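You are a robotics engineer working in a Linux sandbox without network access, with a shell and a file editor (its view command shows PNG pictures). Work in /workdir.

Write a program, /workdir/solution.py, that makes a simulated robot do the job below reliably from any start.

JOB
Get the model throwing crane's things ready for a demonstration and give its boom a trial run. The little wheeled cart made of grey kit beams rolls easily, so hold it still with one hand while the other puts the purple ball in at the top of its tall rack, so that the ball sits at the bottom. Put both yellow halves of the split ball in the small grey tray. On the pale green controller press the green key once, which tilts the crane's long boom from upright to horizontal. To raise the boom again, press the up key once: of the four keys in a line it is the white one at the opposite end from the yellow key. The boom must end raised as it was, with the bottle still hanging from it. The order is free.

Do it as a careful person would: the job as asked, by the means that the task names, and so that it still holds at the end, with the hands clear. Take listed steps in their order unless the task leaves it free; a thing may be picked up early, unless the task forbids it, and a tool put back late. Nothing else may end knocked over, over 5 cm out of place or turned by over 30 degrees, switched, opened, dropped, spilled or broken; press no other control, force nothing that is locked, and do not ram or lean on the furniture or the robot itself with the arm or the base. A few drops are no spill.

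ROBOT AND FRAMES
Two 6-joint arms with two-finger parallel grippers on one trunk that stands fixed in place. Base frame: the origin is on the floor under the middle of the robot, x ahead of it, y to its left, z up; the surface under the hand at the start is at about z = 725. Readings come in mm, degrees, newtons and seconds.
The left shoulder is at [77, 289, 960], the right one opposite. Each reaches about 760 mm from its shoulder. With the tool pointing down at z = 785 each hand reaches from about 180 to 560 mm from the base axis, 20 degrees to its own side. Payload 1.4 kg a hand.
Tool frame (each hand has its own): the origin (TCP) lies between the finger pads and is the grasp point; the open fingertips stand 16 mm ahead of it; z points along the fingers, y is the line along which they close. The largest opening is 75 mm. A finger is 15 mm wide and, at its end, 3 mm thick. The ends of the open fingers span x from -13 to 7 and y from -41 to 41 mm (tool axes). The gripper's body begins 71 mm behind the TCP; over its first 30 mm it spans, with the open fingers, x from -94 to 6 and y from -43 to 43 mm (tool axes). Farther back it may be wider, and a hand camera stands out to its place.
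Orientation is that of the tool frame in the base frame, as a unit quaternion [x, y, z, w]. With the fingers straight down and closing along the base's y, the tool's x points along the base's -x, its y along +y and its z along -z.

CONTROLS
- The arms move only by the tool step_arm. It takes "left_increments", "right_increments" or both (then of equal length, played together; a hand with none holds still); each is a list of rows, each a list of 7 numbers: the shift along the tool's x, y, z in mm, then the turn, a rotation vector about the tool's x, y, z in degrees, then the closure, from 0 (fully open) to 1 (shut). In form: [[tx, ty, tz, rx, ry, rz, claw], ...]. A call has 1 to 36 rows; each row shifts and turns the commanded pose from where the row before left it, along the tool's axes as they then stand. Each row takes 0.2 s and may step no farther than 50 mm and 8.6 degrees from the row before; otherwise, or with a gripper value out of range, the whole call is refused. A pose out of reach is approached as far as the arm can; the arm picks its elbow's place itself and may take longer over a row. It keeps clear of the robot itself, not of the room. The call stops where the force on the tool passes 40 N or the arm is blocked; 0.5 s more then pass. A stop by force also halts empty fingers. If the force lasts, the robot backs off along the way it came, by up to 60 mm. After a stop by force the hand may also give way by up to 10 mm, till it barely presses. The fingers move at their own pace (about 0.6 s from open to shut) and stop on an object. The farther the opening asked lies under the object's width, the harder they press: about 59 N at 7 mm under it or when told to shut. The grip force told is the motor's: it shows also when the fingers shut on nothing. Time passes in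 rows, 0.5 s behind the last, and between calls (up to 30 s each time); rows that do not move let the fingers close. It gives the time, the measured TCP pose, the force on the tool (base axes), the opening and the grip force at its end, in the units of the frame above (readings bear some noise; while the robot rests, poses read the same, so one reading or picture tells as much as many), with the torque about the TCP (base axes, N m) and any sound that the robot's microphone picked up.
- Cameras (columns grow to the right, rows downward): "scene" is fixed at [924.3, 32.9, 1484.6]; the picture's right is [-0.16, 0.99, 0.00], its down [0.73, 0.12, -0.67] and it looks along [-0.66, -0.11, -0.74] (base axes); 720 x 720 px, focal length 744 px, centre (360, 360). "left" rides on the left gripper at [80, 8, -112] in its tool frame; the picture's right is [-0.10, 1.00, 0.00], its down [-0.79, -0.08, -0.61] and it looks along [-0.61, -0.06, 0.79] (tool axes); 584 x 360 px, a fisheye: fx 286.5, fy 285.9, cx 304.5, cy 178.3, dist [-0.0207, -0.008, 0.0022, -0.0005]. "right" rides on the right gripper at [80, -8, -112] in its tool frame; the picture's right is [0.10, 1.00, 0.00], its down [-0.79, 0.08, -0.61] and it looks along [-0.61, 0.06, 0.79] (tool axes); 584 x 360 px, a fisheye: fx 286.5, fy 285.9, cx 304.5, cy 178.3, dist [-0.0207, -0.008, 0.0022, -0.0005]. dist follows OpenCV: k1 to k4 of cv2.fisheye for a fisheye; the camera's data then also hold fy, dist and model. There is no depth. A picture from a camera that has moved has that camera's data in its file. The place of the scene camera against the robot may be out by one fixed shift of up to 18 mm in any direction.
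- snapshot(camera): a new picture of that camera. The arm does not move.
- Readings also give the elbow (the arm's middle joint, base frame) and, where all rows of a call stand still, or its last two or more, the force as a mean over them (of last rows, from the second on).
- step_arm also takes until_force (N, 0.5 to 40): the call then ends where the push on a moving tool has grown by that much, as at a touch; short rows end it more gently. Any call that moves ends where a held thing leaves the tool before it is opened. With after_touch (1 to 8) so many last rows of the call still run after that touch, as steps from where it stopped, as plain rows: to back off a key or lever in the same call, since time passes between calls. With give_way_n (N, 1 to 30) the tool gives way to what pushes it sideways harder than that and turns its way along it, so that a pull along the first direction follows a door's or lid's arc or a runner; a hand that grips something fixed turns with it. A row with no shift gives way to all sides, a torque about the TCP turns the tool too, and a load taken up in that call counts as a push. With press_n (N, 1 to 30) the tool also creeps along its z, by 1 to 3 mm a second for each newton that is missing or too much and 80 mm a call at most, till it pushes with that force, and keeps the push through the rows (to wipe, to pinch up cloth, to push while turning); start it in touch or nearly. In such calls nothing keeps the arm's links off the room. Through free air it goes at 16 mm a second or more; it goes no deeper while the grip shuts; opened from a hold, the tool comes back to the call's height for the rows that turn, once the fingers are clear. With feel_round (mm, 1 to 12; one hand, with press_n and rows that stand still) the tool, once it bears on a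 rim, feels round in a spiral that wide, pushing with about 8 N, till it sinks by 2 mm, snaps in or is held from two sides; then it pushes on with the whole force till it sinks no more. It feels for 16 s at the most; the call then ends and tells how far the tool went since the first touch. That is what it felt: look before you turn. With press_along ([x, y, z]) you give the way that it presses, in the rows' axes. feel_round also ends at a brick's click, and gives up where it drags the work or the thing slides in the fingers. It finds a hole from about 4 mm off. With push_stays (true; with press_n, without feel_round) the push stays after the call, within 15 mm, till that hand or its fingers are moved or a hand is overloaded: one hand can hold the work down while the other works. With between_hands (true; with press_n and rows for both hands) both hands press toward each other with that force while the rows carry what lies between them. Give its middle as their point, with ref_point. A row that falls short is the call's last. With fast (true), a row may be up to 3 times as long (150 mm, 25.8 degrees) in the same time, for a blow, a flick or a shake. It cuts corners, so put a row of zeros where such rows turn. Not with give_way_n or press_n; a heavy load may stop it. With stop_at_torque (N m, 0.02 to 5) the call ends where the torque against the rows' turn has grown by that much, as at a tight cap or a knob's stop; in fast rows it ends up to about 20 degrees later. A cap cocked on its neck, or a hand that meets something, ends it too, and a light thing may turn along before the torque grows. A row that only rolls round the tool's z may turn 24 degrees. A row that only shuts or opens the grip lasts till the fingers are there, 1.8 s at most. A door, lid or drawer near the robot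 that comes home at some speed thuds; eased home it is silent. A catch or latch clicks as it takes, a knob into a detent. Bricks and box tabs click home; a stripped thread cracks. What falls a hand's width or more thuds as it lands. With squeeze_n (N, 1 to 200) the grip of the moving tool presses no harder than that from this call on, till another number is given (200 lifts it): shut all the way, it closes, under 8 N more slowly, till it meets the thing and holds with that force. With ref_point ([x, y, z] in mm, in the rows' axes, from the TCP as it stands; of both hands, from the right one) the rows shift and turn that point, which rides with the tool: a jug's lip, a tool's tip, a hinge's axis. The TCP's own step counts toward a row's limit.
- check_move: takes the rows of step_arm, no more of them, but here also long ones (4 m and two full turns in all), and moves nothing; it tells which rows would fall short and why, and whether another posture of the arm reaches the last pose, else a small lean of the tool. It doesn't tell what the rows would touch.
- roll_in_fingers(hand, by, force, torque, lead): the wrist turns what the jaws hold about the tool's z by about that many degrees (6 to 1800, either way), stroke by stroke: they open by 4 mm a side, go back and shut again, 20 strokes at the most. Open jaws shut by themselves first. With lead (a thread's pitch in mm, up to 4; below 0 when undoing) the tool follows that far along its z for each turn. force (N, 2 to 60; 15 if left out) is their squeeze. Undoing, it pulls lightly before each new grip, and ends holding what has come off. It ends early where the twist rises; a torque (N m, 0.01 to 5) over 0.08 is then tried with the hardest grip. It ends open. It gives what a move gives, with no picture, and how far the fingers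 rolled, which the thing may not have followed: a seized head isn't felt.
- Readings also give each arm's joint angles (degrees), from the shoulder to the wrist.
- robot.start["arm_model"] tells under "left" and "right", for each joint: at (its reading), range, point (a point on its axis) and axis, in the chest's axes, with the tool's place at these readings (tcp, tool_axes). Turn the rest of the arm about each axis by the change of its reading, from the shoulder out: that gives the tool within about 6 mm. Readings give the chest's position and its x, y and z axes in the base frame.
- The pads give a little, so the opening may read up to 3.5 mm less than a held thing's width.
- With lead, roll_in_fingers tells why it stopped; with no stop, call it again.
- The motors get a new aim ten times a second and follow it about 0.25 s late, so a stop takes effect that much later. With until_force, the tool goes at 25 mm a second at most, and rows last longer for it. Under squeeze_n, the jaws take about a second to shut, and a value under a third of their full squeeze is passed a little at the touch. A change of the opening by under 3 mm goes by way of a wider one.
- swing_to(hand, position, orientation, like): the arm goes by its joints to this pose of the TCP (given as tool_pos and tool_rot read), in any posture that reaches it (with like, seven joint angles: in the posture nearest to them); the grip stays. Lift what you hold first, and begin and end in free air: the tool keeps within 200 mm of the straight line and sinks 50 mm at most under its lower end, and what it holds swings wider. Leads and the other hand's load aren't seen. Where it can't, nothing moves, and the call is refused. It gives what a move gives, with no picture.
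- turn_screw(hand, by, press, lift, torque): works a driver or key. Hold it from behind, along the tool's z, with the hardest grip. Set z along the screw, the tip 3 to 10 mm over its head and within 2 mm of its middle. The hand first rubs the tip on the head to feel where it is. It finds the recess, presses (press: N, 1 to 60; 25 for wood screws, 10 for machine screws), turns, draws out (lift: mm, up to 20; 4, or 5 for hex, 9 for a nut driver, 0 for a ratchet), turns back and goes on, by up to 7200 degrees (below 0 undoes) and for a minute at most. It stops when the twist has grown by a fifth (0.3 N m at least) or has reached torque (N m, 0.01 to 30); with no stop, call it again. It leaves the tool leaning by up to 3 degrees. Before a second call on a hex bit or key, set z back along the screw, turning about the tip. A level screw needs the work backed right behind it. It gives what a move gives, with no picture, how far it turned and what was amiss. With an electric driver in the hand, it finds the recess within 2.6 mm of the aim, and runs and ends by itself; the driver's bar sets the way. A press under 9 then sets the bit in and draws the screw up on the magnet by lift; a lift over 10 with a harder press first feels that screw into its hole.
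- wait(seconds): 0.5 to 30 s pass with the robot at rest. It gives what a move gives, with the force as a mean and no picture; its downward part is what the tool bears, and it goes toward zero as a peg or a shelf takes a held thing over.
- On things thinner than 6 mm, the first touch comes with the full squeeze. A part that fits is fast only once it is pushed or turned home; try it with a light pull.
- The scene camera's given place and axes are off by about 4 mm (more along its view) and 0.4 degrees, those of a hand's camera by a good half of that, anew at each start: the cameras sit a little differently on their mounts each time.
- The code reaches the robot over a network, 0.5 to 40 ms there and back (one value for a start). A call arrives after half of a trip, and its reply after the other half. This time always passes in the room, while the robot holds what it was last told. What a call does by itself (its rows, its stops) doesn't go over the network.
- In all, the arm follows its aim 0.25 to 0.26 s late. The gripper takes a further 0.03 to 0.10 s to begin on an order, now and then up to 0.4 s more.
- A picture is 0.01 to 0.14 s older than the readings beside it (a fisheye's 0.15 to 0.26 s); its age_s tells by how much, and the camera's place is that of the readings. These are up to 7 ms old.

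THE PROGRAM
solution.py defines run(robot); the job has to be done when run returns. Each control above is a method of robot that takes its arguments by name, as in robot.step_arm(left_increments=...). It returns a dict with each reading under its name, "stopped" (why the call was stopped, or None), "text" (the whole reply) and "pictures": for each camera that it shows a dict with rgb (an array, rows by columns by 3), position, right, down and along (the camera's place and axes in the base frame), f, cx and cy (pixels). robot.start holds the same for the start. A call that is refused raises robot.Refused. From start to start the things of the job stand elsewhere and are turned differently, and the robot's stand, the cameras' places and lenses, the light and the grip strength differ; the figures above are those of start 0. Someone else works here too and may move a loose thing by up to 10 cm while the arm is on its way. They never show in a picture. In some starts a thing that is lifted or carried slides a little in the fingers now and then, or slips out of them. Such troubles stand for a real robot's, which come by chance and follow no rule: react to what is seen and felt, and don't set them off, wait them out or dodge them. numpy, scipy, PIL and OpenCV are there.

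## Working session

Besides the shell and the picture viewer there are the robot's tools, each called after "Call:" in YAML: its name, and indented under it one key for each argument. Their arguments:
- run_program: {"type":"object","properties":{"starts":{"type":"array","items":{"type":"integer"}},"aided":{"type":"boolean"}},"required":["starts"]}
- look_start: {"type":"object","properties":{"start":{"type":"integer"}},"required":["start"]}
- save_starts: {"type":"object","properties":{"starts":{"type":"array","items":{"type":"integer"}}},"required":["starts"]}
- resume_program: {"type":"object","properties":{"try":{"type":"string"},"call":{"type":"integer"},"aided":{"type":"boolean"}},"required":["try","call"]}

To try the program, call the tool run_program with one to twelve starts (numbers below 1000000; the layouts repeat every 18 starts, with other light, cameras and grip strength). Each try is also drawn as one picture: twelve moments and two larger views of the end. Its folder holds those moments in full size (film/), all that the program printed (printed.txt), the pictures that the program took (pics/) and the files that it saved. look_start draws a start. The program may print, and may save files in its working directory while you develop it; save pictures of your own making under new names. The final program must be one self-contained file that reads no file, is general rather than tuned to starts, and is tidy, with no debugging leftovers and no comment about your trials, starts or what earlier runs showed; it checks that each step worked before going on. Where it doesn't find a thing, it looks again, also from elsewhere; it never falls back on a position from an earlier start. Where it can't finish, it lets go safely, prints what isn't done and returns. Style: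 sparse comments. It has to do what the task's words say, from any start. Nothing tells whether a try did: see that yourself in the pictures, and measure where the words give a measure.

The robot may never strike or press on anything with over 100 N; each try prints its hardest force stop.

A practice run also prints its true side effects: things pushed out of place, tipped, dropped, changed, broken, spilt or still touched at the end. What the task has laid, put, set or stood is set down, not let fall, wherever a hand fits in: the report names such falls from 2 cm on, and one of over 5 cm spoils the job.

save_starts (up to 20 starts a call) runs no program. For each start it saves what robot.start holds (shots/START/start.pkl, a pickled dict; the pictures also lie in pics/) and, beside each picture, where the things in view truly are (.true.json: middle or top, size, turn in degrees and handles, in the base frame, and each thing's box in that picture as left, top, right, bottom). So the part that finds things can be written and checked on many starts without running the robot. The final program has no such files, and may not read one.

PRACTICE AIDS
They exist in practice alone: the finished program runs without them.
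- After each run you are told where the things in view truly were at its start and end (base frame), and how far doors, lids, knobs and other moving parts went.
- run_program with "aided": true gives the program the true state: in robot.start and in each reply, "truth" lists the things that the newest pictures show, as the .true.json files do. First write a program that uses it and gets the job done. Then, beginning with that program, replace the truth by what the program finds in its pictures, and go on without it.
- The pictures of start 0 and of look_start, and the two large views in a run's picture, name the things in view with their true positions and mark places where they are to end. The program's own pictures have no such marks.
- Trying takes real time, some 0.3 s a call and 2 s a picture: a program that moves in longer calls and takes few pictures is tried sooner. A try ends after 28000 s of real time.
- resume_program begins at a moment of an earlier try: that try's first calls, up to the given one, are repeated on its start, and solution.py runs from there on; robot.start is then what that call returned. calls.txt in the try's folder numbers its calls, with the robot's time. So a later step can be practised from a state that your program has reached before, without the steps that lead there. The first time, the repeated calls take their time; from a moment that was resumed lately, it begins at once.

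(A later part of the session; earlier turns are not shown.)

```bash
cd /workdir; cat dev/src/b_vision.py dev/src/b_zmodels.py
```

```text
# ---------------------------------------------------------------- seeing

X, Y, Z = np.eye(3)
BENCH_COLOUR = (62, 60, 56)
SPOTS = np.array(list(itertools.product((330, 480, 630), (-300, -150, 0, 150, 300))))
SIGNS = np.array(list(itertools.product((-1, 1), repeat=3)))


class View:
    """A picture and its camera."""

    def __init__(self, picture):
        self.rgb = picture["rgb"]
        axes = np.array([picture["right"], picture["down"], picture["along"]]).T
        self.pose = Pose(picture["position"], Rotation.from_matrix(axes).as_matrix())
        self.focal = np.array([picture["f"], picture.get("fy", picture["f"])])
        self.centre = np.array([picture["cx"], picture["cy"]]) - 0.5
        self.dist = picture.get("dist")
        self.free = np.ones(self.rgb.shape[:2], np.uint8)
        self.layers = {}
        self.slack = (40, 40, 8, 0.05, 0.05, 15) if self.dist is None else (40, 40, 20, 3, 3, 15)
        if self.dist is not None:
            rows, columns = np.indices(self.free.shape)
            self.free[np.hypot(columns - self.centre[0], rows - self.centre[1]) > 1.03 * self.focal[0]] = 0

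    def _stretch(self, angle):
        return np.polyval([*self.dist[::-1], 1], angle ** 2)

    def project(self, points):
        v = (np.asarray(points, float) - self.pose.p) @ self.pose.R
        if self.dist is None:
            return self.centre + self.focal * v[..., :2] / np.maximum(v[..., 2:], 1)
        off = np.linalg.norm(v[..., :2], axis=-1, keepdims=True) + 1e-9
        angle = np.minimum(np.arctan2(off, v[..., 2:]), 1.7)
        return self.centre + self.focal * v[..., :2] / off * angle * self._stretch(angle)

    def rays(self, pixels):
        v = (np.asarray(pixels, float) - self.centre) / self.focal
        off = np.linalg.norm(v, axis=-1, keepdims=True) + 1e-9
        angle = np.arctan(off) if self.dist is None else off / self._stretch(off / self._stretch(off / self._stretch(off)))
        return np.concatenate([v / off * np.sin(angle), np.cos(angle)], -1) @ self.pose.R.T

    def at_height(self, pixels, z):
        rays = self.rays(pixels)
        return self.pose.p + rays * (z - self.pose.p[2]) / rays[..., 2:]

    def sample(self, image, points):
        return lookup(image, self.project(points))

    def layer(self, sigma):
        """The picture's contrast at one scale, with its slopes down and to the right."""
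        if sigma not in self.layers:
            seen = contrast(self.rgb, self.free, sigma)
            self.layers[sigma] = (seen, *np.gradient(seen, axis=(0, 1)))
        return self.layers[sigma]

    def hide_ball(self, centre, radius):
        self.hide(centre + radius * unit([v for v in itertools.product((-1, 0, 1), repeat=3) if any(v)]))

    def hide(self, corners):
        """Marks what lies behind a convex body as not to be used."""
        share = np.linspace(0, 0.5, 3)[:, None, None, None]
        points = (corners[:, None] * share + corners[None] * (1 - share)).reshape(-1, 3)
        cv2.fillConvexPoly(self.free, cv2.convexHull(self.project(points).round().astype(np.int32)), 0)


def lookup(image, pixels):
    flat = np.asarray(pixels, np.float32).reshape(-1, 2)
    padded = np.zeros((-(-len(flat) // 256) * 256, 2), np.float32)
    padded[:len(flat)] = flat
    values = cv2.remap(image, padded.reshape(-1, 256, 2), None, cv2.INTER_LINEAR)
    return values.reshape(-1, *image.shape[2:])[:len(flat)].reshape(pixels.shape[:-1] + image.shape[2:])


def blur(image, sigma):
    return cv2.GaussianBlur(image, (0, 0), sigma).reshape(image.shape)


def contrast(rgb, free, sigma):
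    """Local contrast at one scale, which light and colour cast hardly change."""
    weight = free.astype(np.float32)[..., None]
    logs = np.log(rgb.astype(np.float32) + 25) * weight
    band = blur(logs, sigma) / (blur(weight, sigma) + 1e-4) - blur(logs, 2.5 * sigma) / (blur(weight, 2.5 * sigma) + 1e-4)
    power = blur((band ** 2).mean(2, keepdims=True) * weight, 4 * sigma) / (blur(weight, 4 * sigma) + 1e-4)
    return band / np.sqrt(power + 0.03 ** 2) * weight


class Part:
    """A rounded rectangle with a thickness; paint may colour its two flat faces."""

    def __init__(self, colour, centre, size, corner, along=X, face=Z, paint=None):
        self.colour, self.half, self.corner, self.paint = np.array(colour, float), np.array(size) / 2, corner, paint
        self.pose = Pose(centre, np.array([along, np.cross(face, along), face]).T)

    def meet(self, eye, rays):
        """Distances, normals and colours where rays from the eye enter the part."""
        o, d = (eye - self.pose.p) @ self.pose.R, rays @ self.pose.R + 1e-9
        middle, reach = -o / d, self.half / np.abs(d)
        near, far = middle - reach, middle + reach
        core, flat = self.half[:2] - self.corner + 1e-3, d[:, :2]
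        square = (flat ** 2).sum(1)
        ends = []
        for t, sign in ((near[:, :2].max(1), -1), (far[:, :2].min(1), 1)):
            at = o[:2] + flat * t[:, None]
            rel = o[:2] - np.sign(at) * core
            b = (rel * flat).sum(1)
            root = np.sqrt(np.maximum(0, b ** 2 - square * ((rel ** 2).sum(1) - self.corner ** 2)))
            ends.append(np.where((np.abs(at) > core).all(1), (sign * root - b) / square, t))
        t = np.maximum(ends[0], near[:, 2])
        hit = np.flatnonzero((t > 0) & (t < np.minimum(ends[1], far[:, 2]) - 1e-3))
        t, d, on_face = t[hit], d[hit], (near[:, 2] > ends[0])[hit]
        at = o + d * t[:, None]
        side = np.c_[at[:, :2] - np.clip(at[:, :2], -core, core), np.full(len(t), 1e-6)]
        normal = unit(np.where(on_face[:, None], -np.sign(d[:, 2:]) * Z, side))
        colour = np.tile(self.colour, (len(t), 1))
        if self.paint and on_face.any():
            colour[on_face] = self.paint(self, at[on_face], d[on_face])
        return hit, t, normal @ self.pose.R.T, colour


def holes(part, at, direction):
    end = part.half[0] - part.corner
    offset = np.c_[wrap(at[:, 0] + end, end / round(end / 4.9) * 2), at[:, 1]]
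    through = offset + direction[:, :2] * 2 * part.half[2] / np.abs(direction[:, 2:])
    inside = np.linalg.norm(offset, axis=1, keepdims=True) < 2.7
    clear = np.linalg.norm(through, axis=1, keepdims=True) < 2.5
    return np.where(inside, np.where(clear, BENCH_COLOUR, part.colour * 0.48), part.colour)


def beam(colour, a, b, face):
    along = np.subtract(b, a)
    face = unit(face - unit(along) * (face @ unit(along)))
    return Part(colour, np.add(a, b) / 2, (np.linalg.norm(along) + 9.4, 9.4, 7.8), 4.7, unit(along), face, holes)


class Model:
    """The look of a thing, in a frame that stands on the bench; a match of sure or more is the thing."""

    def __init__(self, name, parts, sure, grain=1.3, period=360):
        self.name, self.parts, self.sure, self.grain, self.period = name, parts, sure, grain, period
        self.corners = np.vstack([part.pose(SIGNS * part.half) for part in parts])
        self.middle = self.corners.mean(0)

    def render(self, pose, eye, rays):
        """Colours along the rays, which rays meet the thing, and the point of it that each shows or passes."""
        shape = rays.shape[:2]
        eye, rays = pose.inverse()(eye), rays.reshape(-1, 3) @ pose.R
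        depth, image = np.full(len(rays), np.inf), np.tile(np.float32(BENCH_COLOUR), (len(rays), 1))
        for part in self.parts:
            towards = part.pose.p - eye
            cone = np.sqrt(max(0, 1 - (part.half @ part.half) / (towards @ towards)))
            near = np.flatnonzero(rays @ unit(towards) > cone - (cone == 0))
            hit, t, normal, colour = part.meet(eye, rays[near])
            front = t < depth[near[hit]]
            index = near[hit[front]]
            depth[index] = t[front]
            image[index] = colour[front] * (0.72 + 0.28 * normal[front, 2:])
        mask = np.isfinite(depth).reshape(shape)
        gap, nearest = ndimage.distance_transform_edt(~mask, return_indices=True)
        depth = np.where(mask.any(), depth.reshape(shape)[tuple(nearest)], 1.0)
        return image.reshape(*shape, 3), gap if mask.any() else gap + 1e3, eye + rays.reshape(*shape, 3) * depth[..., None]

    def expect(self, view, pose, sigma):
        """Points of the thing that the view should show, with their contrast."""
        step = 2 if sigma > 1.9 else 1
        box, pad = view.project(pose(self.corners)), 5 * sigma
        low = np.maximum(box.min(0) - pad, 0).astype(int)
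        high = np.minimum(box.max(0) + pad, view.free.shape[::-1]).astype(int)
        if (high - low).min() < 12:
            return np.zeros((0, 3)), np.zeros((0, 3))
        pixels = np.stack(np.meshgrid(np.arange(low[0], high[0], step), np.arange(low[1], high[1], step)), -1)
        image, gap, points = self.render(pose, view.pose.p, view.rays(pixels))
        free = view.free[pixels[..., 1], pixels[..., 0]]
        wanted = contrast(image, free, sigma / step)
        use = (gap <= 1.5 * sigma / step + 1) & (free > 0)
        thin = max(1, int(use.sum()) // 9000)
        return points[use][::thin], wanted[use][::thin]

    def fit(self, view, guess, sigmas, slack=(20, 20, 20, 4, 4, 4), start=None):
        """Refines a pose, coarse to fine; slack is how far it may be off. Returns it with its match, 0 to 1."""
        pose, match, slack = start or guess, 0.0, np.array(slack, float)
        for sigma in sigmas:
            points, wanted = self.expect(view, pose, sigma)
            if len(points) < 200:
                return pose, 0.0
            seen, slope_y, slope_x = view.layer(sigma)
            for _ in range(7):
                pivot, room = pose(self.middle), pose(points)
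                pixels = view.project(room)
                moves = [room + 0.1 * a for a in (X, Y, Z)] + [room + np.cross(np.radians(0.1) * a, room - pivot) for a in (X, Y, Z)]
                flow = np.stack([view.project(m) - pixels for m in moves], -1) * 10
                J = lookup(slope_x, pixels)[..., None] * flow[:, None, 0] + lookup(slope_y, pixels)[..., None] * flow[:, None, 1]
                found = lookup(seen, pixels)
                match = float((found * wanted).sum() / np.sqrt((found ** 2).sum() * (wanted ** 2).sum() + 1e-9))
                error = wanted * max(match, 0.6) - found
                weight = 40 / len(points) / (1 + (error ** 2).mean(1, keepdims=True))
                JW = (J * weight[..., None]).reshape(-1, 6).T
                drift = np.r_[pivot - guess(self.middle), rotvec(pose.R @ guess.R.T)]
                step = 1.5 * np.linalg.solve(JW @ J.reshape(-1, 6) + np.diag(0.2 / slack ** 2),
                                             JW @ error.ravel() - 0.2 * drift / slack ** 2)
                spin = turn(step[3:])
                pose = Pose(pivot + step[:3] + spin @ (pose.p - pivot), spin @ pose.R)
        return pose, match

    def track(self, view, guess, reach=48):
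        """Finds the thing near where it is expected in a hand camera's picture."""
        points, wanted = self.expect(view, guess, 2.5)
        if len(points) < 200:
            return guess, 0.0
        stamp = np.zeros((*view.free.shape, 3), np.float32)
        u, v = np.clip(view.project(guess(points)).round().astype(int), 0, np.array(view.free.shape[::-1]) - 1).T
        stamp[v, u] = wanted
        seen = np.pad(view.layer(2.5)[0], ((reach, reach), (reach, reach), (0, 0)))
        scores = cv2.matchTemplate(seen, stamp, cv2.TM_CCORR)
        middle = np.array([u.mean(), v.mean()])
        fits = []
        for row, column in peaks(scores, 3, 9):
            swing = Rotation.align_vectors([view.rays(middle + [column - reach, row - reach])], [view.rays(middle)])[0]
            start = Pose(view.pose.p + swing.apply(guess.p - view.pose.p), swing.as_matrix() @ guess.R)
            fits.append(self.fit(view, guess, (4, 2.5), start=start))
        return self.fit(view, guess, (2, 1.3, 1.3), start=max(fits, key=lambda f: f[1])[0])

    def search(self, view, spot):
        """Finds the thing, turned any way, on the stretch of bench around a spot."""
        cell, side, turns = 2.5, 56, np.arange(0, self.period, 8 * self.grain)
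        level = self.corners[self.corners[:, 2] < 85].mean(0)
        span = np.arange(-side - 46, side + 47) * cell
        grid = np.stack(np.meshgrid(span + spot[0], span + spot[1], [TABLE + level[2]]), -1)[:, :, 0]
        seen = contrast(view.sample(view.rgb, grid), view.sample(view.free, grid), self.grain)
        power, spot = (seen ** 2).sum(2), grid.mean((0, 1))
        rays = unit(spot + grid[:2 * side + 1, :2 * side + 1] - grid[side, side] - view.pose.p)
        scores = []
        for yaw in turns:
            pose = Pose(spot - turn([0, 0, yaw]) @ level, turn([0, 0, yaw]))
            image, gap, points = self.render(pose, view.pose.p, rays)
            use = ((gap < 3) & (points[..., 2] < 85)).astype(np.float32)
            stamp = contrast(image, np.ones_like(use), self.grain) * use[..., None]
            energy = cv2.matchTemplate(power, use, cv2.TM_CCORR) + 0.3 * use.sum()
            scores.append(cv2.matchTemplate(seen, stamp, cv2.TM_CCORR) / np.sqrt(energy * (stamp ** 2).sum() + 1e-3))
        fits = []
        for k, row, column in peaks(np.array(scores), 4, (3, 9, 9)):
            R = turn([0, 0, turns[k]])
            guess = Pose(grid[row + side, column + side] - R @ level, R)
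            fits.append(self.fit(view, guess, (4, 4, 2.5, 2) if self.grain > 1 else (2, 1.3), view.slack))
        return self.stand(view, max(fits, key=lambda f: f[1] * self.shown(view, f[0]))[0])

    def locate(self, view, last=None):
        """The thing's place: where it last was, else the best match within reach; None if it isn't seen."""
        best = (None, 0.0) if last is None else self.stand(view, last)
        for spot in sorted(SPOTS, key=lambda s: np.linalg.norm(s - (SPOTS.mean(0) if last is None else last.p[:2]))):
            if best[1] > self.sure + 0.04:
                break
            best = max(best, self.search(view, spot), key=lambda f: f[1])
        return best[0] if best[1] > self.sure else None

    def shown(self, view, pose):
        return view.sample(view.free, pose(self.corners)).mean() ** 0.5

    def stand(self, view, guess):
        """Refines the place of the thing standing on the bench; returns it with its match."""
        pose, match = self.fit(view, guess, (2, 1.3, 1.0), view.slack)
        upright = Rotation.align_vectors([UP], [pose.R[:, 2]])[0].as_matrix()
        eye, R = view.pose.p, turn([0, 0, bearing(upright @ pose.R[:, 0])])
        ray = upright @ (pose(self.middle) - eye)
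        middle = eye + ray * (TABLE + self.middle[2] - eye[2]) / ray[2]
        return Pose(middle - R @ self.middle, R), match * self.shown(view, pose)


def peaks(scores, count, apart):
    found = np.argwhere(scores == ndimage.maximum_filter(scores, apart))
    return found[np.argsort(-scores[tuple(found.T)])[:count]]


GREY, BLUE, BLACK, IVORY, PALE = (158, 168, 158), (74, 90, 96), (42, 41, 41), (225, 217, 195), (200, 205, 175)
WHITE, GREEN, YELLOW, TEAL, STEEL = (225, 225, 220), (70, 180, 95), (225, 185, 45), (65, 135, 120), (100, 100, 98)


def hub(colour, radius):
    def paint(part, at, direction):
        return np.where(np.linalg.norm(at[:, :2], axis=1, keepdims=True) < radius, colour, part.colour)
    return paint


def wheel(x, y, diameter, width, colour, radius):
    return Part(BLACK, (x, y, diameter / 2), (diameter, diameter, width), diameter / 2, Y, X, hub(colour, radius))


def well(part, at, direction):
    """The inside of the tray, as seen through its top."""
    core = part.half[:2] - part.corner
    rim = np.linalg.norm(np.maximum(np.abs(at[:, :2]) - core, 0), axis=1, keepdims=True) > part.corner - 2.6
    floor = at[:, :2] + direction[:, :2] * 30 / np.abs(direction[:, 2:])
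    wall = np.linalg.norm(np.maximum(np.abs(floor) - core + 3, 0), axis=1, keepdims=True) > part.corner - 3
    return part.colour * np.where(rim, 1, np.where(wall, 0.57, 0.65))


CART_BEAMS = [
    (GREY, (33, 39, 156.5), (-45, 39, 156.5), Y), (GREY, (33, 40, 109), (-45.5, 40, 109), Y),
    (IVORY, (15, 31, 170), (15, 31, 52), Y), (IVORY, (-15.5, 30.5, 170), (-15.5, 31.5, 52), Y),
    (BLACK, (-47.5, 32, 155.5), (-50.5, -26, 155.5), X), (BLUE, (-47.5, 33, 108.5), (-50.5, -25, 108.5), X),
    (BLACK, (37, 32, 155.5), (40, -26, 155.5), X), (BLUE, (37, 33, 108.5), (40, -25, 108.5), X),
    (GREY, (-54.5, -35, 158), (-54.5, -27, 12.5), X), (GREY, (44, -35, 158.5), (38.5, -28, 13), X),
    (GREY, (-49, -34.5, 156.5), (30, -34.5, 156.5), Z), (GREY, (-49.5, -33.5, 109), (29.5, -33.5, 109), Z),
    (GREY, (-51, 41.5, 57), (-51, -21.5, 39), X), (GREY, (39, 41.5, 57), (39, -21.5, 39), X),
    (GREY, (-51.5, 71.5, 28), (-51.5, -20, 28), X), (GREY, (39, 71.5, 28), (39, -20, 28), X),
    (BLUE, (-51.5, -35.5, 12), (-51, -60, 10), X), (BLUE, (39, -35, 11.5), (39, -60.5, 9.5), X),
    (BLACK, (-33, -2, 125), (-33, 1, 50), X), (BLACK, (35.5, -2.5, 164.5), (32.5, 0.5, 49.5), X),
    (BLUE, (43, -23, 208), (43, -22, 149), X), (GREY, (43, -4, 194), (46, -3, 108), X),
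    (BLACK, (32, -29, 54), (-34, -29, 54), Z)]
CART = Model("cart", [beam(*b) for b in CART_BEAMS] + [
    Part(PALE, (-7, 62, 45), (72, 44, 50), 5), Part(WHITE, (-6.5, 64.4, 71), (11, 11, 4), 1.5),
    Part(BLACK, (-6.5, 0, 43), (84, 60, 4), 1), Part((255, 255, 255), (1, -42.5, 23.5), (9, 9, 4), 4.5, X, Y),
    wheel(-73, 44, 56, 20, BLUE, 19), wheel(60, 44, 56, 20, BLUE, 19),
    wheel(-59, -62.5, 22, 7, IVORY, 6), wheel(47, -62.5, 22, 7, IVORY, 6)], 0.33)

UP_KEY, GREEN_KEY = np.array([-39.6, -11, 47.3]), np.array([-13.5, -11, 47.3])
DISPLAY = np.array([18.5, 21.2, 44.0])
SQUARE, ARROW = np.array([(-1, -1), (1, -1), (1, 1), (-1, 1)]), np.array([(-4, -3), (4, -3), (0, 4)])
STAR = [(r * np.sin(a), r * np.cos(a)) for r, a in zip([4.4, 1.8] * 5, np.radians(range(0, 360, 36)))]
KEYS = [(UP_KEY[:2], WHITE, ARROW), (GREEN_KEY[:2], GREEN, SQUARE * [4.2, 1.1]), ((12.6, -11), WHITE, -ARROW),
        ((38.7, -11), YELLOW, STAR), ((-40, 20.2), WHITE, SQUARE * [4, 0.5])]


def lettering(word, width, height):
    """A word's ink, 0 to 1, filling so many pixels."""
    image = np.zeros((120, 500), np.uint8)
    cv2.putText(image, word, (20, 100), cv2.FONT_HERSHEY_SIMPLEX, 3, 255, 12)
    x, y, w, h = cv2.boundingRect(image)
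    return cv2.resize(image[y:y + h, x:x + w], (width, height), interpolation=cv2.INTER_AREA) / np.float32(255)


def draw_panel():
    """The controller's top, four pixels to the millimetre."""
    image = np.full((400, 480, 3), PALE, np.float32)
    shapes = [(TEAL, DISPLAY[:2], SQUARE * [29.1, 13.5]), ((160, 170, 148), DISPLAY[:2], SQUARE * [25.9, 10.3])]
    for centre, colour, sign in KEYS:
        shapes += [(colour, centre, SQUARE * 6.5), (BLACK, centre, sign)]
    for colour, centre, outline in shapes:
        cv2.fillPoly(image, [np.int32(np.add(outline, centre) * [4, -4] + [240, 200])], colour)
    for word, left, right in (("UP", 56, 108), ("LEVEL", 130, 242), ("ARM", 256, 328), ("THROW", 340, 444)):
        image[294:319, left:right] *= 1 - 0.5 * lettering(word, right - left, 25)[..., None]
    return image


def panel(part, at, direction):
    return lookup(PANEL, part.pose(at)[:, :2] * [4, -4] + [240, 200])


PANEL, SOCKET = draw_panel(), (66, 66, 66)
CONTROLLER = Model("controller", [
    Part(PALE, (0.2, 0.2, 23.5), (108, 77.8, 38.6), 1.3), Part(PALE, (0.2, 0.2, 42), (105.8, 75.6, 4), 3, paint=panel),
    Part((144, 148, 126), (34.7, -38.7, 32.3), (23, 0.4, 10), 0.1), Part(SOCKET, (-43, -38.7, 14.7), (11.8, 0.4, 13), 0.1),
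    *(Part(SOCKET, (-53.7, y, 12.9), (3, 10, 12.8), 0.1) for y in (-19.3, 0.5, 20.3)),
    *(Part((95, 116, 124), (x, y, 5.9), (38.2, 9, 7.8), 4.5) for x in (-29.5, 29.5) for y in (-40.1, 40.3)),
    *(Part(colour, (*centre, 45.3), (12.1, 12.1, 4), 1.2, paint=panel) for centre, colour, _ in KEYS)], 0.49)
TRAY = Model("tray", [Part(STEEL, (0, 0, 34.2), (140, 85, 1.6), 12, paint=well),
                      Part(BENCH_COLOUR, (0, 0, 17), (138, 83, 33), 11)], 0.5, 0.8, 180)
WORDS = {word: blur(-np.pad(lettering(word, width, 22), 2), 1.3) for word, width in (("UP", 40), ("LEVEL", 84))}


def read_display(view, controller):
    """The word on the controller's display, or None."""
    spots = controller(DISPLAY + np.stack(np.meshgrid(np.arange(-26, 26, 0.5), np.arange(9, -9, -0.5), [0]), -1)[:, :, 0])
    text = blur(view.sample(view.rgb, spots).astype(np.float32).mean(2), 0.8)
    scores = {word: cv2.matchTemplate(text[:, :stamp.shape[1] + 16], stamp, cv2.TM_CCOEFF_NORMED).max()
              for word, stamp in WORDS.items()}
    word = max(scores, key=scores.get)
    return word if scores[word] > 0.6 else None
```

```bash
cd /workdir; cat dev/x8.py dev/harness.py dev/build.sh dev/use.sh dev/show.py dev/ed.py; cat runs/021_start25/out.txt | cut -c1-220 | head -150
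```

```text
from fake import *
import core
def run(robot):
    for name in ('clear_halves','load_ball','try_boom'):
        def mk(f):
            def g(cell):
                robot.tag=f.__name__[:5]; print('==',f.__name__,len(robot.calls),cell.readings['clock']); return f(cell)
            g.__name__=f.__name__; return g
        setattr(core,name,mk(getattr(core,name)))
    core.run(robot); print('calls',len(robot.calls),robot.last['clock'])
import sys, pickle, contextlib, traceback, time
import numpy as np
np.set_printoptions(precision=1,suppress=True,linewidth=200)
class Rec:
    """robot proxy that logs every call"""
    def __init__(s,robot): s._r=robot; s.start=robot.start; s.Refused=robot.Refused; s.log=[]; s.last=robot.start; s.tag=''; s.calls=[]
    def __getattr__(s,name):
        def call(**kw):
            r=getattr(s._r,name)(**kw)
            if name=='snapshot':
                s.log.append(dict(cam=kw['camera'],tag=s.tag,pic=r['pictures'][kw['camera']],truth=r.get('truth'),call=len(s.calls)+1,state={k:v for k,v in s.last.items() if k not in('pictures','truth','text','arm_model')}))
            elif 'clock' in r:
                s.last=r
                if r['stopped'] or 'sound' in r['text'] or 'heard' in r['text']: print('  !!',len(s.calls)+1,r['stopped'],[l for l in r['text'].split('\n') if not l.startswith(('left_','right_','chest','clock','left j','right j'))])
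            s.calls.append((name,kw,{k:v for k,v in r.items() if k not in('pictures','truth')}))
            return r
        return call
def wrap_run(robot,fn):
    rec=Rec(robot); t=time.time()
    with open('out.txt','w',buffering=1) as f, contextlib.redirect_stdout(f):
        try: fn(rec)
        except Exception: traceback.print_exc(file=f)
        print('real',round(time.time()-t))
    pickle.dump(rec.log,open('log.pkl','wb')); pickle.dump(rec.calls,open('calls.pkl','wb'))
    print(open('out.txt').read()[-150:])
def which(robot):
    import os,re; return int(re.search(r"start(\d+)",os.getcwd()).group(1))
    p=robot.start['pictures']['scene']['position']
    return min(range(18),key=lambda i:np.linalg.norm(pickle.load(open(f'/workdir/shots/{i}/start.pkl','rb'))['pictures']['scene']['position']-p))
#!/bin/bash
cd /workdir/dev; cat src/*.py > core.py
#!/bin/bash
# use.sh module : solution.py runs module.run under the recorder
/workdir/dev/build.sh
cat > /workdir/solution.py <<F
import sys; sys.path.insert(0,'/workdir/dev')
import harness, $1
def run(robot): harness.wrap_run(robot,$1.run)
F
from common import *
import sys
r,i=int(sys.argv[1]),int(sys.argv[2]); L=rlog(r,i)
if len(sys.argv)==3: print(' '.join(f"{k}:{e['tag']}/{e['cam'][0]}" for k,e in enumerate(L))); sys.exit()
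ims=[]
for k in map(int,sys.argv[5:]):
    e=L[k]; im=gam(e['pic']['rgb'],.75).copy()
    if e['cam']=='scene': im=cv2.resize(im[120:],None,fx=.6,fy=.6,interpolation=cv2.INTER_AREA)
    cv2.putText(im,f"{k} {e['tag']} c{e['call']}",(5,350),0,.6,(255,60,60),2); ims.append(im)
mont(ims,int(sys.argv[3]),scale=float(sys.argv[4]))
def sub(p,a,b):
    p='/workdir/dev/src/'+p; s=open(p).read(); assert s.count(a)==1,(p,a,s.count(a)); open(p,'w').write(s.replace(a,b))
def between(p,a,b,new):
    p='/workdir/dev/src/'+p; s=open(p).read(); i=s.index(a); j=s.index(b,i) if b else len(s); open(p,'w').write(s[:i]+new+s[j:])
== clear_halves 0 0.0
   survey set() {'cart': (array([ 338.6, -153. ]), -123), 'controller': (array([614.6,  -6.4]), -119), 'tray': (array([411.1,  78.4]), 159)} [ 526.4 -249.5  751. ] False [(array([495.7, -91.5, 751.1]), 1), (array([523.7,
     sight half [-10.3 -31.4  14.9]
clear_halves: the half is not where it was
== clear_halves 6 50.1
   survey set() {'cart': (array([ 338.4, -153.1]), -123), 'controller': (array([614.6,  -6.3]), -119), 'tray': (array([411.3,  78.3]), 159)} [ 526.4 -249.5  751. ] False [(array([495.9, -91.7, 751. ]), 1), (array([523.8,
     sight half [ -7.3 -13.   -2.2]
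     sight half [ -6.8 -13.   -3.1]
     sight half [ -7.7 -12.5  -4.6]
     sight half [ -7.6 -15.3  -2.4]
   gripped 49.0
     sight tray 0.68 [-4.2  4.   0.4] [ 0.4 -0.4  1. ]
     sight tray 0.68 [-3.1  2.7  0.5] [1.8 1.3 1.3]
   stowed [array([36.7, -1.5, 32.9])]
   survey set() {'cart': (array([ 329.3, -166.9]), -123), 'controller': (array([605.5, -20.2]), -119), 'tray': (array([397.2,  64.4]), 161)} [ 517.3 -263.4  751. ] False [(array([514.6, 121.3, 751. ]), 1)] [array([36.5, 
     sight half [  0.3 -16.8   3. ]
     sight half [  0.8 -17.4   2.6]
     sight half [  0.9 -13.3   2.3]
     sight half [  0.4 -11.2   2.3]
   gripped 50.5
     sight tray 0.63 [  9.1 -18.3   3.5] [ 0.6  2.6 -1. ]
     sight tray 0.65 [  7.6 -16.4   1.8] [ 1.7 -0.2 -0.5]
     sight tray 0.77 [  0.7 -13.4   5.7] [-2.1 -2.4 -2.5]
   stowed [array([-29.5,   9.4,  32.4]), array([32.4, -1.8, 31.4])]
   survey set() {'cart': (array([ 329.6, -174.1]), -123), 'controller': (array([605.7, -27.3]), -119), 'tray': (array([397.7,  57.1]), 160)} [ 517.6 -270.5  751. ] False [] [array([37.5, -6.4, 26.1]), array([-23.9,   4.1
== load_ball 65 166.3
   survey set() {'cart': (array([ 329.6, -174. ]), -123), 'controller': (array([605.7, -27.3]), -119), 'tray': (array([397.7,  57.1]), 160)} [ 517.5 -270.5  751. ] False [] [array([37.4, -6.3, 26.1]), array([-24. ,   4.2
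     sight ball [-3.4  5.6 -4.3]
     sight ball [-2.8  4.2 -3.7]
     sight ball [-1.7  2.3 -3.6]
   gripped 50.3
     sight cart 0.53 [ -1.1 -10.    9. ] [-4.2 -3.1 -1.8]
     sight cart 0.51 [ -1.4 -10.4   9.7] [-4.3 -3.  -1.9]
     sight cart 0.47 [ -3.2 -10.1   9.8] [-4.5 -2.9 -2.1]
   holding 12.0
     sight cart 0.22 [-17.1  -1.8  38.7] [ 1.9 -3.4  4.8]
     sight cart 0.24 [-20.    2.8  40.7] [ 0.8 -3.7  4.7]
load_ball: the hand does not see the cart where it was
== load_ball 115 332.4
   survey set() {'cart': (array([ 340.3, -186.3]), -118), 'controller': (array([604.9, -28.5]), -119), 'tray': (array([396.8,  55.9]), 160)} None False [] [array([37.6, -6.1, 26.1]), array([-23.9,   4.1,  26. ])]
     sight cart 0.44 [ 0.5 -6.3 12.2] [-4.8 -2.1 -3.4]
     sight cart 0.53 [-1.8 -9.  10.8] [-4.3 -3.1 -1.9]
     sight cart 0.47 [-3.  -8.  11.4] [-4.4 -3.  -2.1]
   holding 11.7
     sight cart 0.23 [ 3.   0.5 20.4] [ 0.5 -1.5 -0.3]
load_ball: the hand does not see the cart where it was
== load_ball 142 424.8
   survey set() {'cart': (array([ 349.6, -196.6]), -113), 'controller': (array([604.4, -29.7]), -119), 'tray': (array([396.4,  54.8]), 160)} None False [] [array([37.3, -6.4, 26.1]), array([-23.8,   4. ,  26. ])]
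     sight cart 0.51 [-1.2 -7.1 13.4] [-4.2 -2.9 -2.4]
     sight cart 0.5 [-2.  -8.5 12.6] [-4.1 -3.  -2.4]
     sight cart 0.49 [-3.3 -7.6 12.5] [-4.3 -2.9 -2.3]
   holding 11.4
     sight cart 0.62 [14.9  5.9  0.6] [2.7 5.2 6.2]
     sight cart 0.65 [16.2  4.4  0.6] [3.1 6.  6.2]
     sight cart 0.61 [16.8  2.6  0.9] [3.2 6.2 6.1]
  !! 170 None ['heard: thud']
== try_boom 177 523.6
   survey set() {'cart': (array([ 350.1, -200.9]), -109), 'controller': (array([605.9, -30.3]), -119), 'tray': (array([397.8,  54.1]), 160)} None True [] [array([37.3, -6.2, 26.1]), array([-23.8,   4.1,  26. ])]
     sight controller 0.89 [ 1.1 -9.3 15.7] [-3.  -4.  -2.7]
     sight controller 0.88 [ 2.1 -9.7 16.2] [-3.  -4.1 -2.4]
     sight controller 0.88 [ 0.6 -4.9 13.7] [-3.  -3.9 -2.4]
   hover 23.2 1.5 5.4
     sight controller 0.86 [ 0.2 -4.4 13.7] [-3.  -4.1 -2.4]
   hover 15.5 -1.2 1.5
  !! 190 None ['heard: click']
   display LEVEL
   survey set() {'cart': (array([ 350.1, -201.2]), -109), 'controller': (array([605.9, -30.4]), -119), 'tray': (array([397.8,  54.1]), 160)} None True [] [array([37.8, -5.4, 26. ]), array([-23.6,   3.6,  26. ])]
     sight controller 0.89 [ 2.3 -5.  15.2] [-2.7 -4.1 -2.1]
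     sight controller 0.84 [-0.1 -3.5 12.8] [-2.6 -3.8 -2.2]
   hover 26.3 1.3 1.4
     sight controller 0.78 [-1.1 -3.4 12.8] [-2.8 -3.8 -2.2]
   hover 8.0 -1.1 1.2
  !! 205 None ['heard: click']
   display UP
== clear_halves 210 665.4
   survey set() {'cart': (array([ 350.1, -201.2]), -109), 'controller': (array([605.9, -30.3]), -119), 'tray': (array([397.8,  54.1]), 160)} None True [] [array([37.3, -6.3, 26.1]), array([-23.6,   3.9,  25.9])]
== load_ball 211 665.4
   survey set() {'cart': (array([ 350.1, -201.1]), -109), 'controller': (array([605.9, -30.3]), -119), 'tray': (array([397.8,  54.1]), 160)} None True [] [array([37.2, -6.6, 26.1]), array([-23.6,   3.9,  25.9])]
== try_boom 212 665.4
All done.
calls 212 665.4
real 1866
```

```bash
cd /workdir/dev; python show.py 21 25; cat fake.py common.py
```

```text
0:clear/s 1:clear/l 2:clear/s 3:clear/r 4:clear/r 5:clear/r 6:clear/r 7:clear/r 8:clear/r 9:clear/r 10:clear/s 11:clear/l 12:clear/l 13:clear/l 14:clear/l 15:clear/l 16:clear/l 17:clear/l 18:clear/l 19:clear/s 20:load_/s 21:load_/r 22:load_/r 23:load_/r 24:load_/l 25:load_/l 26:load_/l 27:load_/r 28:load_/r 29:load_/r 30:load_/s 31:load_/l 32:load_/l 33:load_/l 34:load_/r 35:load_/r 36:load_/s 37:load_/l 38:load_/l 39:load_/l 40:load_/r 41:load_/r 42:load_/r 43:load_/r 44:try_b/s 45:try_b/l 46:try_b/l 47:try_b/l 48:try_b/l 49:try_b/s 50:try_b/s 51:try_b/l 52:try_b/l 53:try_b/l 54:try_b/s 55:clear/s 56:load_/s
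from common import *
import core; from core import *
class FakeRobot:
    def __init__(s,i): s.start=load(i)
def set_truth(cell,i):
    T=truth(i); o=off(i); c=T['ball cart'][0]; t=T['scrap tray'][0]
    cell.cart=Pose.flat(*c['centre'][:2],c['yaw'])@Pose([6.5,-8.4,0])
    cell.controller=Pose.flat(640+o[0],30+o[1],-118.5)@Pose([13.5,11,0]); cell.printer=Pose.flat(408+o[0],-292+o[1],-41.3)
    cell.tray=Pose.flat(*t['centre'][:2],t['yaw'])
    cell.places={CART:cell.cart,CONTROLLER:cell.controller,TRAY:cell.tray}; cell.anchor=cell.controller
    cell.ball=Round(np.array(T['plastic ball'][0]['centre']),0,1); cell.halves=[Round(np.r_[h['centre'][:2],751],1,1) for h in T['half of a split ball']]
def fakecell(i):
    c=Cell(FakeRobot(i)); set_truth(c,i); return c
def setq(cell,arm,q,w=None):
    _,p,R=arm.kin.chain(q[None]); r=dict(cell.readings); s=arm.side
    r[s+'_tool_pos']=p[0]; r[s+'_tool_rot']=Rotation.from_matrix(R[0]).as_quat(); r[s+'_joint angles']=np.insert(q,2,0)
    if w is not None: r[s+'_gripper_width']=w
    cell.readings=r
def desc(R):
    z=R[:,2]; h=bearing(z); t=np.degrees(np.arccos(np.clip(-z[2],-1,1))); r=rotvec(aim(h,t,0).T@R)[2]; return f'h{h:.0f} t{t:.0f} r{r:.0f}'
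MOUNTS=pickle.load(open('/workdir/dev/mounts.pkl','rb'))
def logview(e,load=None,start=None):
    """masked View of a logged picture"""
    if e['cam']=='scene': return View(e['pic'])
    class R:
        def snapshot(s,camera): return {'pictures':{camera:e['pic']}}
    class C: robot=R(); readings=e['state']
    a=Arm.__new__(Arm); a.cell=C; a.side=e['cam']; a.load=load; a.mount=MOUNTS[start,a.side] if start is not None else a.pose.inverse()@View(e['pic']).pose; return a.look()
def logpose(e,s=None):
    s=s or e['cam']; st=e['state']; return Pose(st[s+'_tool_pos'],Rotation.from_quat(st[s+'_tool_rot']).as_matrix())

def overlay(v,model,pose,box=None,scale=2):
    u0,v0,u1,v1=box or (0,0,*v.free.shape[::-1]); px=np.stack(np.meshgrid(np.arange(u0,u1,1/scale),np.arange(v0,v1,1/scale)),-1)
    im,gap,_=model.render(pose,v.pose.p,v.rays(px)); pic=gam(lookup(v.rgb,px),.7); free=lookup(v.free,px)>0
    e=cv2.Canny(im.astype(np.uint8),30,60)>0; o=pic.copy(); o[e&free]=(255,0,0); return pic,o
import pickle, json, numpy as np, glob, os
def load(i): return pickle.load(open(f'/workdir/shots/{i}/start.pkl','rb'))
def truth(i):
    T={}
    for c in ('scene','left','right'):
        for t in json.load(open(f'/workdir/shots/{i}/pics/000_{c}.true.json'))['things']:
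            l=T.setdefault(t['name'],[])
            key=t.get('centre',t.get('top'))
            if not any(u.get('centre',u.get('top'))==key for u in l): l.append(t)
    return T
def proj(c,P):
    d=np.asarray(P,float)-np.asarray(c['position']); x,y,z=d@np.asarray(c['right']),d@np.asarray(c['down']),d@np.asarray(c['along'])
    if 'dist' not in c: return np.stack([c['cx']+c['f']*x/z,c['cy']+c['f']*y/z],-1)
    r=np.hypot(x,y); th=np.arctan2(r,z); k=c['dist']; td=th*(1+k[0]*th**2+k[1]*th**4+k[2]*th**6+k[3]*th**8)
    return np.stack([c['cx']+c['f']*td*x/r,c['cy']+c['fy']*td*y/r],-1)
def rays(c,uv):
    uv=np.asarray(uv,float); x=(uv[...,0]-c['cx'])/c['f']; y=(uv[...,1]-c['cy'])/c.get('fy',c['f'])
    if 'dist' in c:
        td=np.hypot(x,y)+1e-9; th=td.copy(); k=c['dist']
        for _ in range(6): th=td/(1+k[0]*th**2+k[1]*th**4+k[2]*th**6+k[3]*th**8)
        v=np.stack([np.sin(th)*x/td,np.sin(th)*y/td,np.cos(th)],-1)
    else:
        v=np.stack([x,y,np.ones_like(x)],-1); v/=np.linalg.norm(v,axis=-1,keepdims=True)
    return v@np.array([c['right'],c['down'],c['along']])
def onplane(c,uv,z):
    r=rays(c,uv); p=np.asarray(c['position']); return p+r*((z-p[2])/r[...,2:3])
from PIL import Image
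import cv2
np.set_printoptions(precision=1,suppress=True,linewidth=200)
def runlog(r):
    d=glob.glob(f'/workdir/runs/{r:03d}_*')[0]
    return pickle.load(open(glob.glob(d+'/**/log.pkl',recursive=True)[0],'rb'))
def gam(im,g=0.6): return (255*(im/255.)**g).astype(np.uint8)
def mont(ims,cols,name='a',scale=1):
    h=max(i.shape[0] for i in ims); w=max(i.shape[1] for i in ims)
    rows=(len(ims)+cols-1)//cols; o=np.zeros((rows*h,cols*w,3),np.uint8)
    for k,i in enumerate(ims):
        if i.ndim==2: i=np.dstack([i]*3)
        o[k//cols*h:k//cols*h+i.shape[0],k%cols*w:k%cols*w+i.shape[1]]=i
    if scale!=1: o=cv2.resize(o,None,fx=scale,fy=scale,interpolation=cv2.INTER_AREA if scale<1 else cv2.INTER_CUBIC)
    Image.fromarray(o).save(f'/workdir/dev/{name}.png')
def off(i): return np.r_[np.array(truth(i)['level key'][0]['centre'][:2])-[640,30],0]
def nomcam(i):
    """scene camera of start i in the nominal bench frame (level key at 640,30)"""
    s=load(i); c=dict(s['pictures']['scene']); T=truth(i)
    h=cv2.cvtColor(c['rgb'],cv2.COLOR_RGB2HSV); m=(h[...,0]>115)&(h[...,0]<145)&(h[...,1]>80)
    n,l,st,ce=cv2.connectedComponentsWithStats(m.astype(np.uint8)); k=1+np.argmax(st[1:,4])
    c['position']=c['position']-(onplane(c,ce[k],751)-T['plastic ball'][0]['centre'])-off(i); return c
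def line(im,c,P,col=(255,0,0)):
    P=np.array(P,float); Q=np.concatenate([np.linspace(a,b,12) for a,b in zip(P[:-1],P[1:])])
    ok=(Q-c['position'])@c['along']>30
    cv2.polylines(im,[proj(c,Q[ok]).round().astype(np.int32)],False,col,1)
def rlog(r,i): return pickle.load(open(f'/workdir/runs/{r:03d}_start{i}/log.pkl','rb'))
```

```bash
cd /workdir; for s in 2 12 28 47 22 26 31; do echo "--- $s"; grep -v "survey\|sight" runs/021_start$s/out.txt | cut -c1-160 | tr '\n' '|'; echo; done
```

```text
--- 2
== clear_halves 0 0.0|   gripped 50.6|   stowed [array([-26.4,   8. ,  33.9])]|   gripped 50.3|   stowed [array([31.6, -3.6, 32.2]), array([-31.1,   4. ,  30.4])]|== load_ball 56 135.9|   gripped 50.6|   holding 11.1|  !! 104 None ['heard: thud']|== try_boom 111 238.0|   hover 24.4 3.2 3.6|   hover 10.6 0.7 1.5|  !! 122 None ['heard: click']|   display LEVEL|   hover 27.0 4.0 4.2|   hover 12.6 0.5 1.9|  !! 137 None ['heard: click']|   display UP|== clear_halves 142 348.9|== load_ball 143 348.9|== try_boom 144 348.9|All done.|calls 144 348.9|real 1073|
--- 12
== clear_halves 0 0.0|clear_halves: the half is not where it was|== clear_halves 6 49.5|clear_halves: the half is not where it was|== clear_halves 14 73.5|clear_halves: the half is not where it was|== clear_halves 19 94.2|   gripped 48.8|   stowed [array([-29.1,  -0. ,  32.2])]|   gripped 50.9|   stowed [array([35.7, 10.6, 30.8]), array([-30. ,   3.4,  29.7])]|== load_ball 80 218.0|   gripped 50.1|   holding 13.7|  !! 116 None ['heard: thud']|== try_boom 123 304.1|   hover 23.8 6.6 6.9|   hover 10.3 2.0 2.4|   hover 12.2 -0.8 1.6|  !! 137 None ['heard: click']|   display LEVEL|   hover 25.1 7.6 8.0|   hover 13.3 0.1 1.0|  !! 152 None ['heard: click']|   display UP|== clear_halves 157 394.1|== load_ball 158 394.1|== try_boom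 159 394.1|All done.|calls 159 394.1|real 1150|
--- 28
== clear_halves 0 0.0|   gripped 49.8|   stowed [array([-27.3,  -4.1,  32.7])]|   gripped 50.4|   stowed [array([42.4, -7.6, 32. ])]|== load_ball 55 134.4|   gripped 50.1|   holding 11.4|  !! 97 None ['heard: thud']|== try_boom 104 229.7|   hover 25.6 2.2 2.3|   hover 9.0 0.2 1.8|  !! 115 None ['heard: click']|   display LEVEL|   hover 22.0 2.1 2.4|   hover 9.3 1.1 1.1|  !! 130 None ['heard: click']|   display UP|== clear_halves 135 311.3|== load_ball 136 311.3|== try_boom 137 311.3|All done.|calls 137 311.3|real 962|
--- 47
== clear_halves 0 0.0|   gripped 50.7|   stowed [array([-28. ,   6.3,  33.7])]|   gripped 50.7|   stowed [array([31.8, -0. , 31.9]), array([-33.4,   3.4,  30.8])]|== load_ball 60 142.5|   gripped 49.9|   holding 11.6|  !! 101 None ['heard: thud']|== try_boom 108 236.9|   hover 22.1 3.2 3.3|   hover 13.3 -0.4 0.5|  !! 119 None ['heard: click']|   display LEVEL|   hover 24.9 4.1 4.1|   hover 13.8 0.1 0.3|  !! 141 None ['heard: click']|   display UP|== clear_halves 149 368.0|== load_ball 150 368.0|== try_boom 151 368.0|All done.|calls 151 368.0|real 1113|
--- 22
== clear_halves 0 0.0|   gripped 48.6|   stowed [array([-29.9,  10. ,  32.5])]|   gripped 50.0|   stowed [array([37.7, 13.8, 25.7]), array([-29.5,  10.5,  25.1])]|== load_ball 52 163.0|   gripped 50.8|   holding 11.4|  !! 101 None ['heard: thud']|== try_boom 108 295.5|   hover 26.0 4.0 6.4|   hover 7.6 -0.9 1.1|  !! 119 None ['heard: click']|   display LEVEL|   hover 19.7 3.1 4.5|   hover 14.8 0.9 0.9|  !! 134 None ['heard: click']|   display UP|== clear_halves 139 435.9|== load_ball 140 435.9|== try_boom 141 435.9|All done.|calls 141 435.9|real 1251|
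--- 26
== clear_halves 0 0.0|   gripped 50.0|   stowed [array([-25.7,   1.3,  31. ])]|   gripped 50.8|   stowed [array([26.3,  2.7, 32.2]), array([-27.3,   5.9,  33.3])]|== load_ball 54 136.4|   gripped 50.7|   holding 13.1|  !! 89 None ['heard: thud']|== try_boom 96 219.6|   hover 23.6 1.8 3.8|   hover 11.9 -0.9 0.9|  !! 107 None ['heard: click']|   display LEVEL|   hover 20.0 2.8 3.2|   hover 13.5 -1.6 1.6|   hover 13.5 -0.1 1.0|  !! 128 None ['heard: click']|   display UP|== clear_halves 136 348.5|== load_ball 137 348.5|== try_boom 138 348.5|All done.|calls 138 348.5|real 1008|
--- 31
== clear_halves 0 0.0|     align controller 0.88 [ -0.3 -17.3   3.6] [-1.1 -3.  -5.5]|     align controller 0.55 [ 14.6   8.4 -40.1] [-19.8   8.2 -11.8]|     align cart 0.61 [-14.8   0.1 -11. ] [-0.8  4.5 -1.9]|   gripped 49.3|   stowed [array([-34.9,  -8. ,  31.4])]|     align controller 0.86 [ -2.9 -38.5   6.5] [-1.  -2.5 -4.9]|   gripped 50.3|   stowed [array([-23.5,  -7.1,  44.9])]|clear_halves: the half is not seen in the tray|== clear_halves 82 292.8|     align controller 0.88 [  1.4 -36.8   0.4] [-0.9 -3.1 -4.6]|== load_ball 88 355.1|     align controller 0.87 [ -4.4 -34.6   4.7] [-0.8 -2.2 -5.5]|     align controller 0.65 [ -3.6 -27.2 -34.3] [-2.9  2.  -2.5]|     align controller 0.87 [  3.  -33.8  15.3] [ 0.9 -3.8 -4.5]|     align controller 0.7 [  1.5 -28.5 -28.1] [-1.4 -2.1  0.6]|load_ball: cannot find the ball|== load_ball 106 464.5|     align controller 0.88 [ -4.9 -35.8   4.4] [-1.5 -2.  -5.7]|     align controller 0.56 [ 19.7  -7.6 -44.5] [-19.7   7.8 -11.9]|     align cart 0.61 [-16.2 -18.1 -10.5] [-0.6  4.4 -1.8]|     align controller 0.89 [  0.9 -34.   15.9] [-1.1 -2.6 -5.6]|     align controller 0.71 [ -4.9 -30.9 -24.5] [-2.   0.  -1.3]|load_ball: cannot find the ball|==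 load_ball 124 549.9|     align controller 0.87 [ -4.6 -35.1   4.5] [-0.9 -2.6 -5.3]|     align controller 0.49 [  4.5 -20.  -37.9] [-9.4  3.7 -6.7]|     align cart 0.61 [-16.4 -18.2 -10.7] [-0.7  4.3 -1.7]|     align controller 0.87 [  1.1 -33.   16.2] [-0.2 -4.  -4.5]|     align controller 0.69 [ -4.7 -30.5 -24.2] [-1.9 -0.4 -1. ]|load_ball: cannot find the ball|== load_ball 142 634.8|     align controller 0.88 [ -2.4 -34.7   3. ] [-0.4 -3.  -5.2]|     align controller 0.6 [ 26.8  -5.9 -48.9] [-19.4   6.9 -13.8]|     align cart 0.62 [-15.4 -18.6 -10.8] [-0.8  4.3 -2. ]|     align controller 0.88 [ -1.4 -33.6  16.8] [-0.6 -2.5 -4.7]|     align controller 0.7 [ -7.  -31.2 -22.6] [-1.6  0.5 -1.2]|load_ball: cannot find the ball|== load_ball 160 718.8|     align controller 0.88 [  1.2 -37.    0.8] [-1.  -3.6 -4.1]|     align controller 0.66 [ -9.3 -30.6 -28.7] [-2.6  2.4 -2.6]|     align controller 0.9 [  2.2 -34.8  15.2] [-1.1 -3.3 -5.3]|     align controller 0.68 [-10.  -32.6 -19.9] [-2.2  0.8 -1.8]|load_ball: cannot find the ball|== load_ball 178 802.1|     align controller 0.88 [ -0.9 -36.2   1.6] [-1.2 -2.7 -5. ]|     align controller 0.66 [ -6.2 -29.8 -32.2] [-2.8  2.2 -2.6]|     align controller 0.88 [  2.4 -33.3  15.6] [ 0.2 -3.6 -4.9]|     align controller 0.7 [ -0.2 -29.8 -26.8] [-1.5 -1.2  0.4]|load_ball: cannot find the ball|== try_boom 196 885.2|   hover 24.7 2.6 4.3|   hover 5.2 -0.9 2.6|  !! 207 None ['heard: click']|   display LEVEL|   hover 27.9 1.7 3.2|   hover 10.4 -0.3 3.2|  !! 224 None ['heard: click']|   display UP|== clear_halves 229 999.9|     align controller 0.89 [ -5.  -34.1   4.1] [-1.3 -2.5 -5.8]|== load_ball 235 1064.1|     align controller 0.89 [ -0.4 -35.9   1.9] [-0.4 -3.3 -4.2]|     align controller 0.64 [  2.3 -25.2 -37.1] [-3.6  1.8 -2.6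]|     align controller 0.89 [  2.4 -34.   14.9] [ 0.1 -3.7 -4.8]|     align controller 0.7 [ -5.2 -31.6 -23.8] [-1.7 -0.1 -1.2]|load_ball: cannot find the ball|== load_ball 253 1169.6|     align controller 0.87 [ -5.9 -34.4   6. ] [-1.  -2.4 -5.8]|     align controller 0.6 [ 21.2  -7.8 -45.3] [-20.    6.9 -13.7]|     align cart 0.62 [-15.6 -18.1 -10.9] [-0.5  4.3 -1.6]|     align controller 0.87 [  1.4 -33.2  15.3] [-0.6 -3.6 -4. ]|     align controller 0.7 [ -8.1 -33.  -21.4] [-2.4  0.7 -1.7]|load_ball: cannot find the ball|== load_ball 271 1252.6|     align controller 0.87 [ -1.3 -36.1   1.7] [-0.7 -2.9 -5.1]|     align controller 0.57 [ 10.1  -7.4 -38.7] [-17.9   9.8 -10.3]|     align cart 0.62 [-15.6 -18.2 -10.7] [-0.7  4.3 -1.8]|     align controller 0.9 [  4.1 -32.9  14.6] [ 0.8 -4.3 -4.2]|     align controller 0.7 [-10.2 -33.6 -19.4] [-2.5  0.6 -1.8]|load_ball: cannot find the ball|== load_ball 289 1336.9|     align controller 0.88 [ -2.  -35.5   3.2] [-0.6 -3.  -4.7]|     align controller 0.66 [ -9.2 -29.8 -29.6] [-2.1  2.6 -2.2]|     align controller 0.88 [  3.8 -34.7  14.1] [-1.5 -3.4 -5.3]|     align controller 0.69 [  4.2 -27.3 -30.7] [-2.  -2.4  0.2]|load_ball: cannot find the ball|== load_ball 307 1420.4|     align controller 0.87 [  0.1 -35.8   2. ] [-1.5 -3.2 -3.9]|     align controller 0.67 [ -4.8 -27.9 -32.4] [-2.6  2.  -2.2]|     align controller 0.89 [  1.2 -33.   16.7] [ 0.3 -3.9 -4.8]|     align controller 0.69 [ -2.8 -29.8 -25.5] [-1.1 -0.5 -0.3]|load_ball: cannot find the ball|== load_ball 325 1504.6|     align controller 0.89 [ -4.5 -34.3   4.8] [-1.  -2.4 -5.7]|     align controller 0.56 [ 15.4  -7.9 -40.8] [-19.4   8.  -11.4]|     align cart 0.61 [-16.2 -17.1 -10.4] [-0.5  4.4 -1.7]|     align controller 0.88 [  2.  -34.4  14.4] [-0.7 -3.1 -5.4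]|     align controller 0.7 [ -8.3 -32.8 -21.4] [-2.2  0.7 -1.9]|load_ball: cannot find the ball|== try_boom 343 1591.1|Not done: the ball is not in the cart's rack|calls 343 1591.1|real 3329|
```

```bash
cd /workdir/dev; python show.py 21 25 3 0.9 20 26 27 28 29 30 34 35 40 41 42 43
```

```text
(no output)
```

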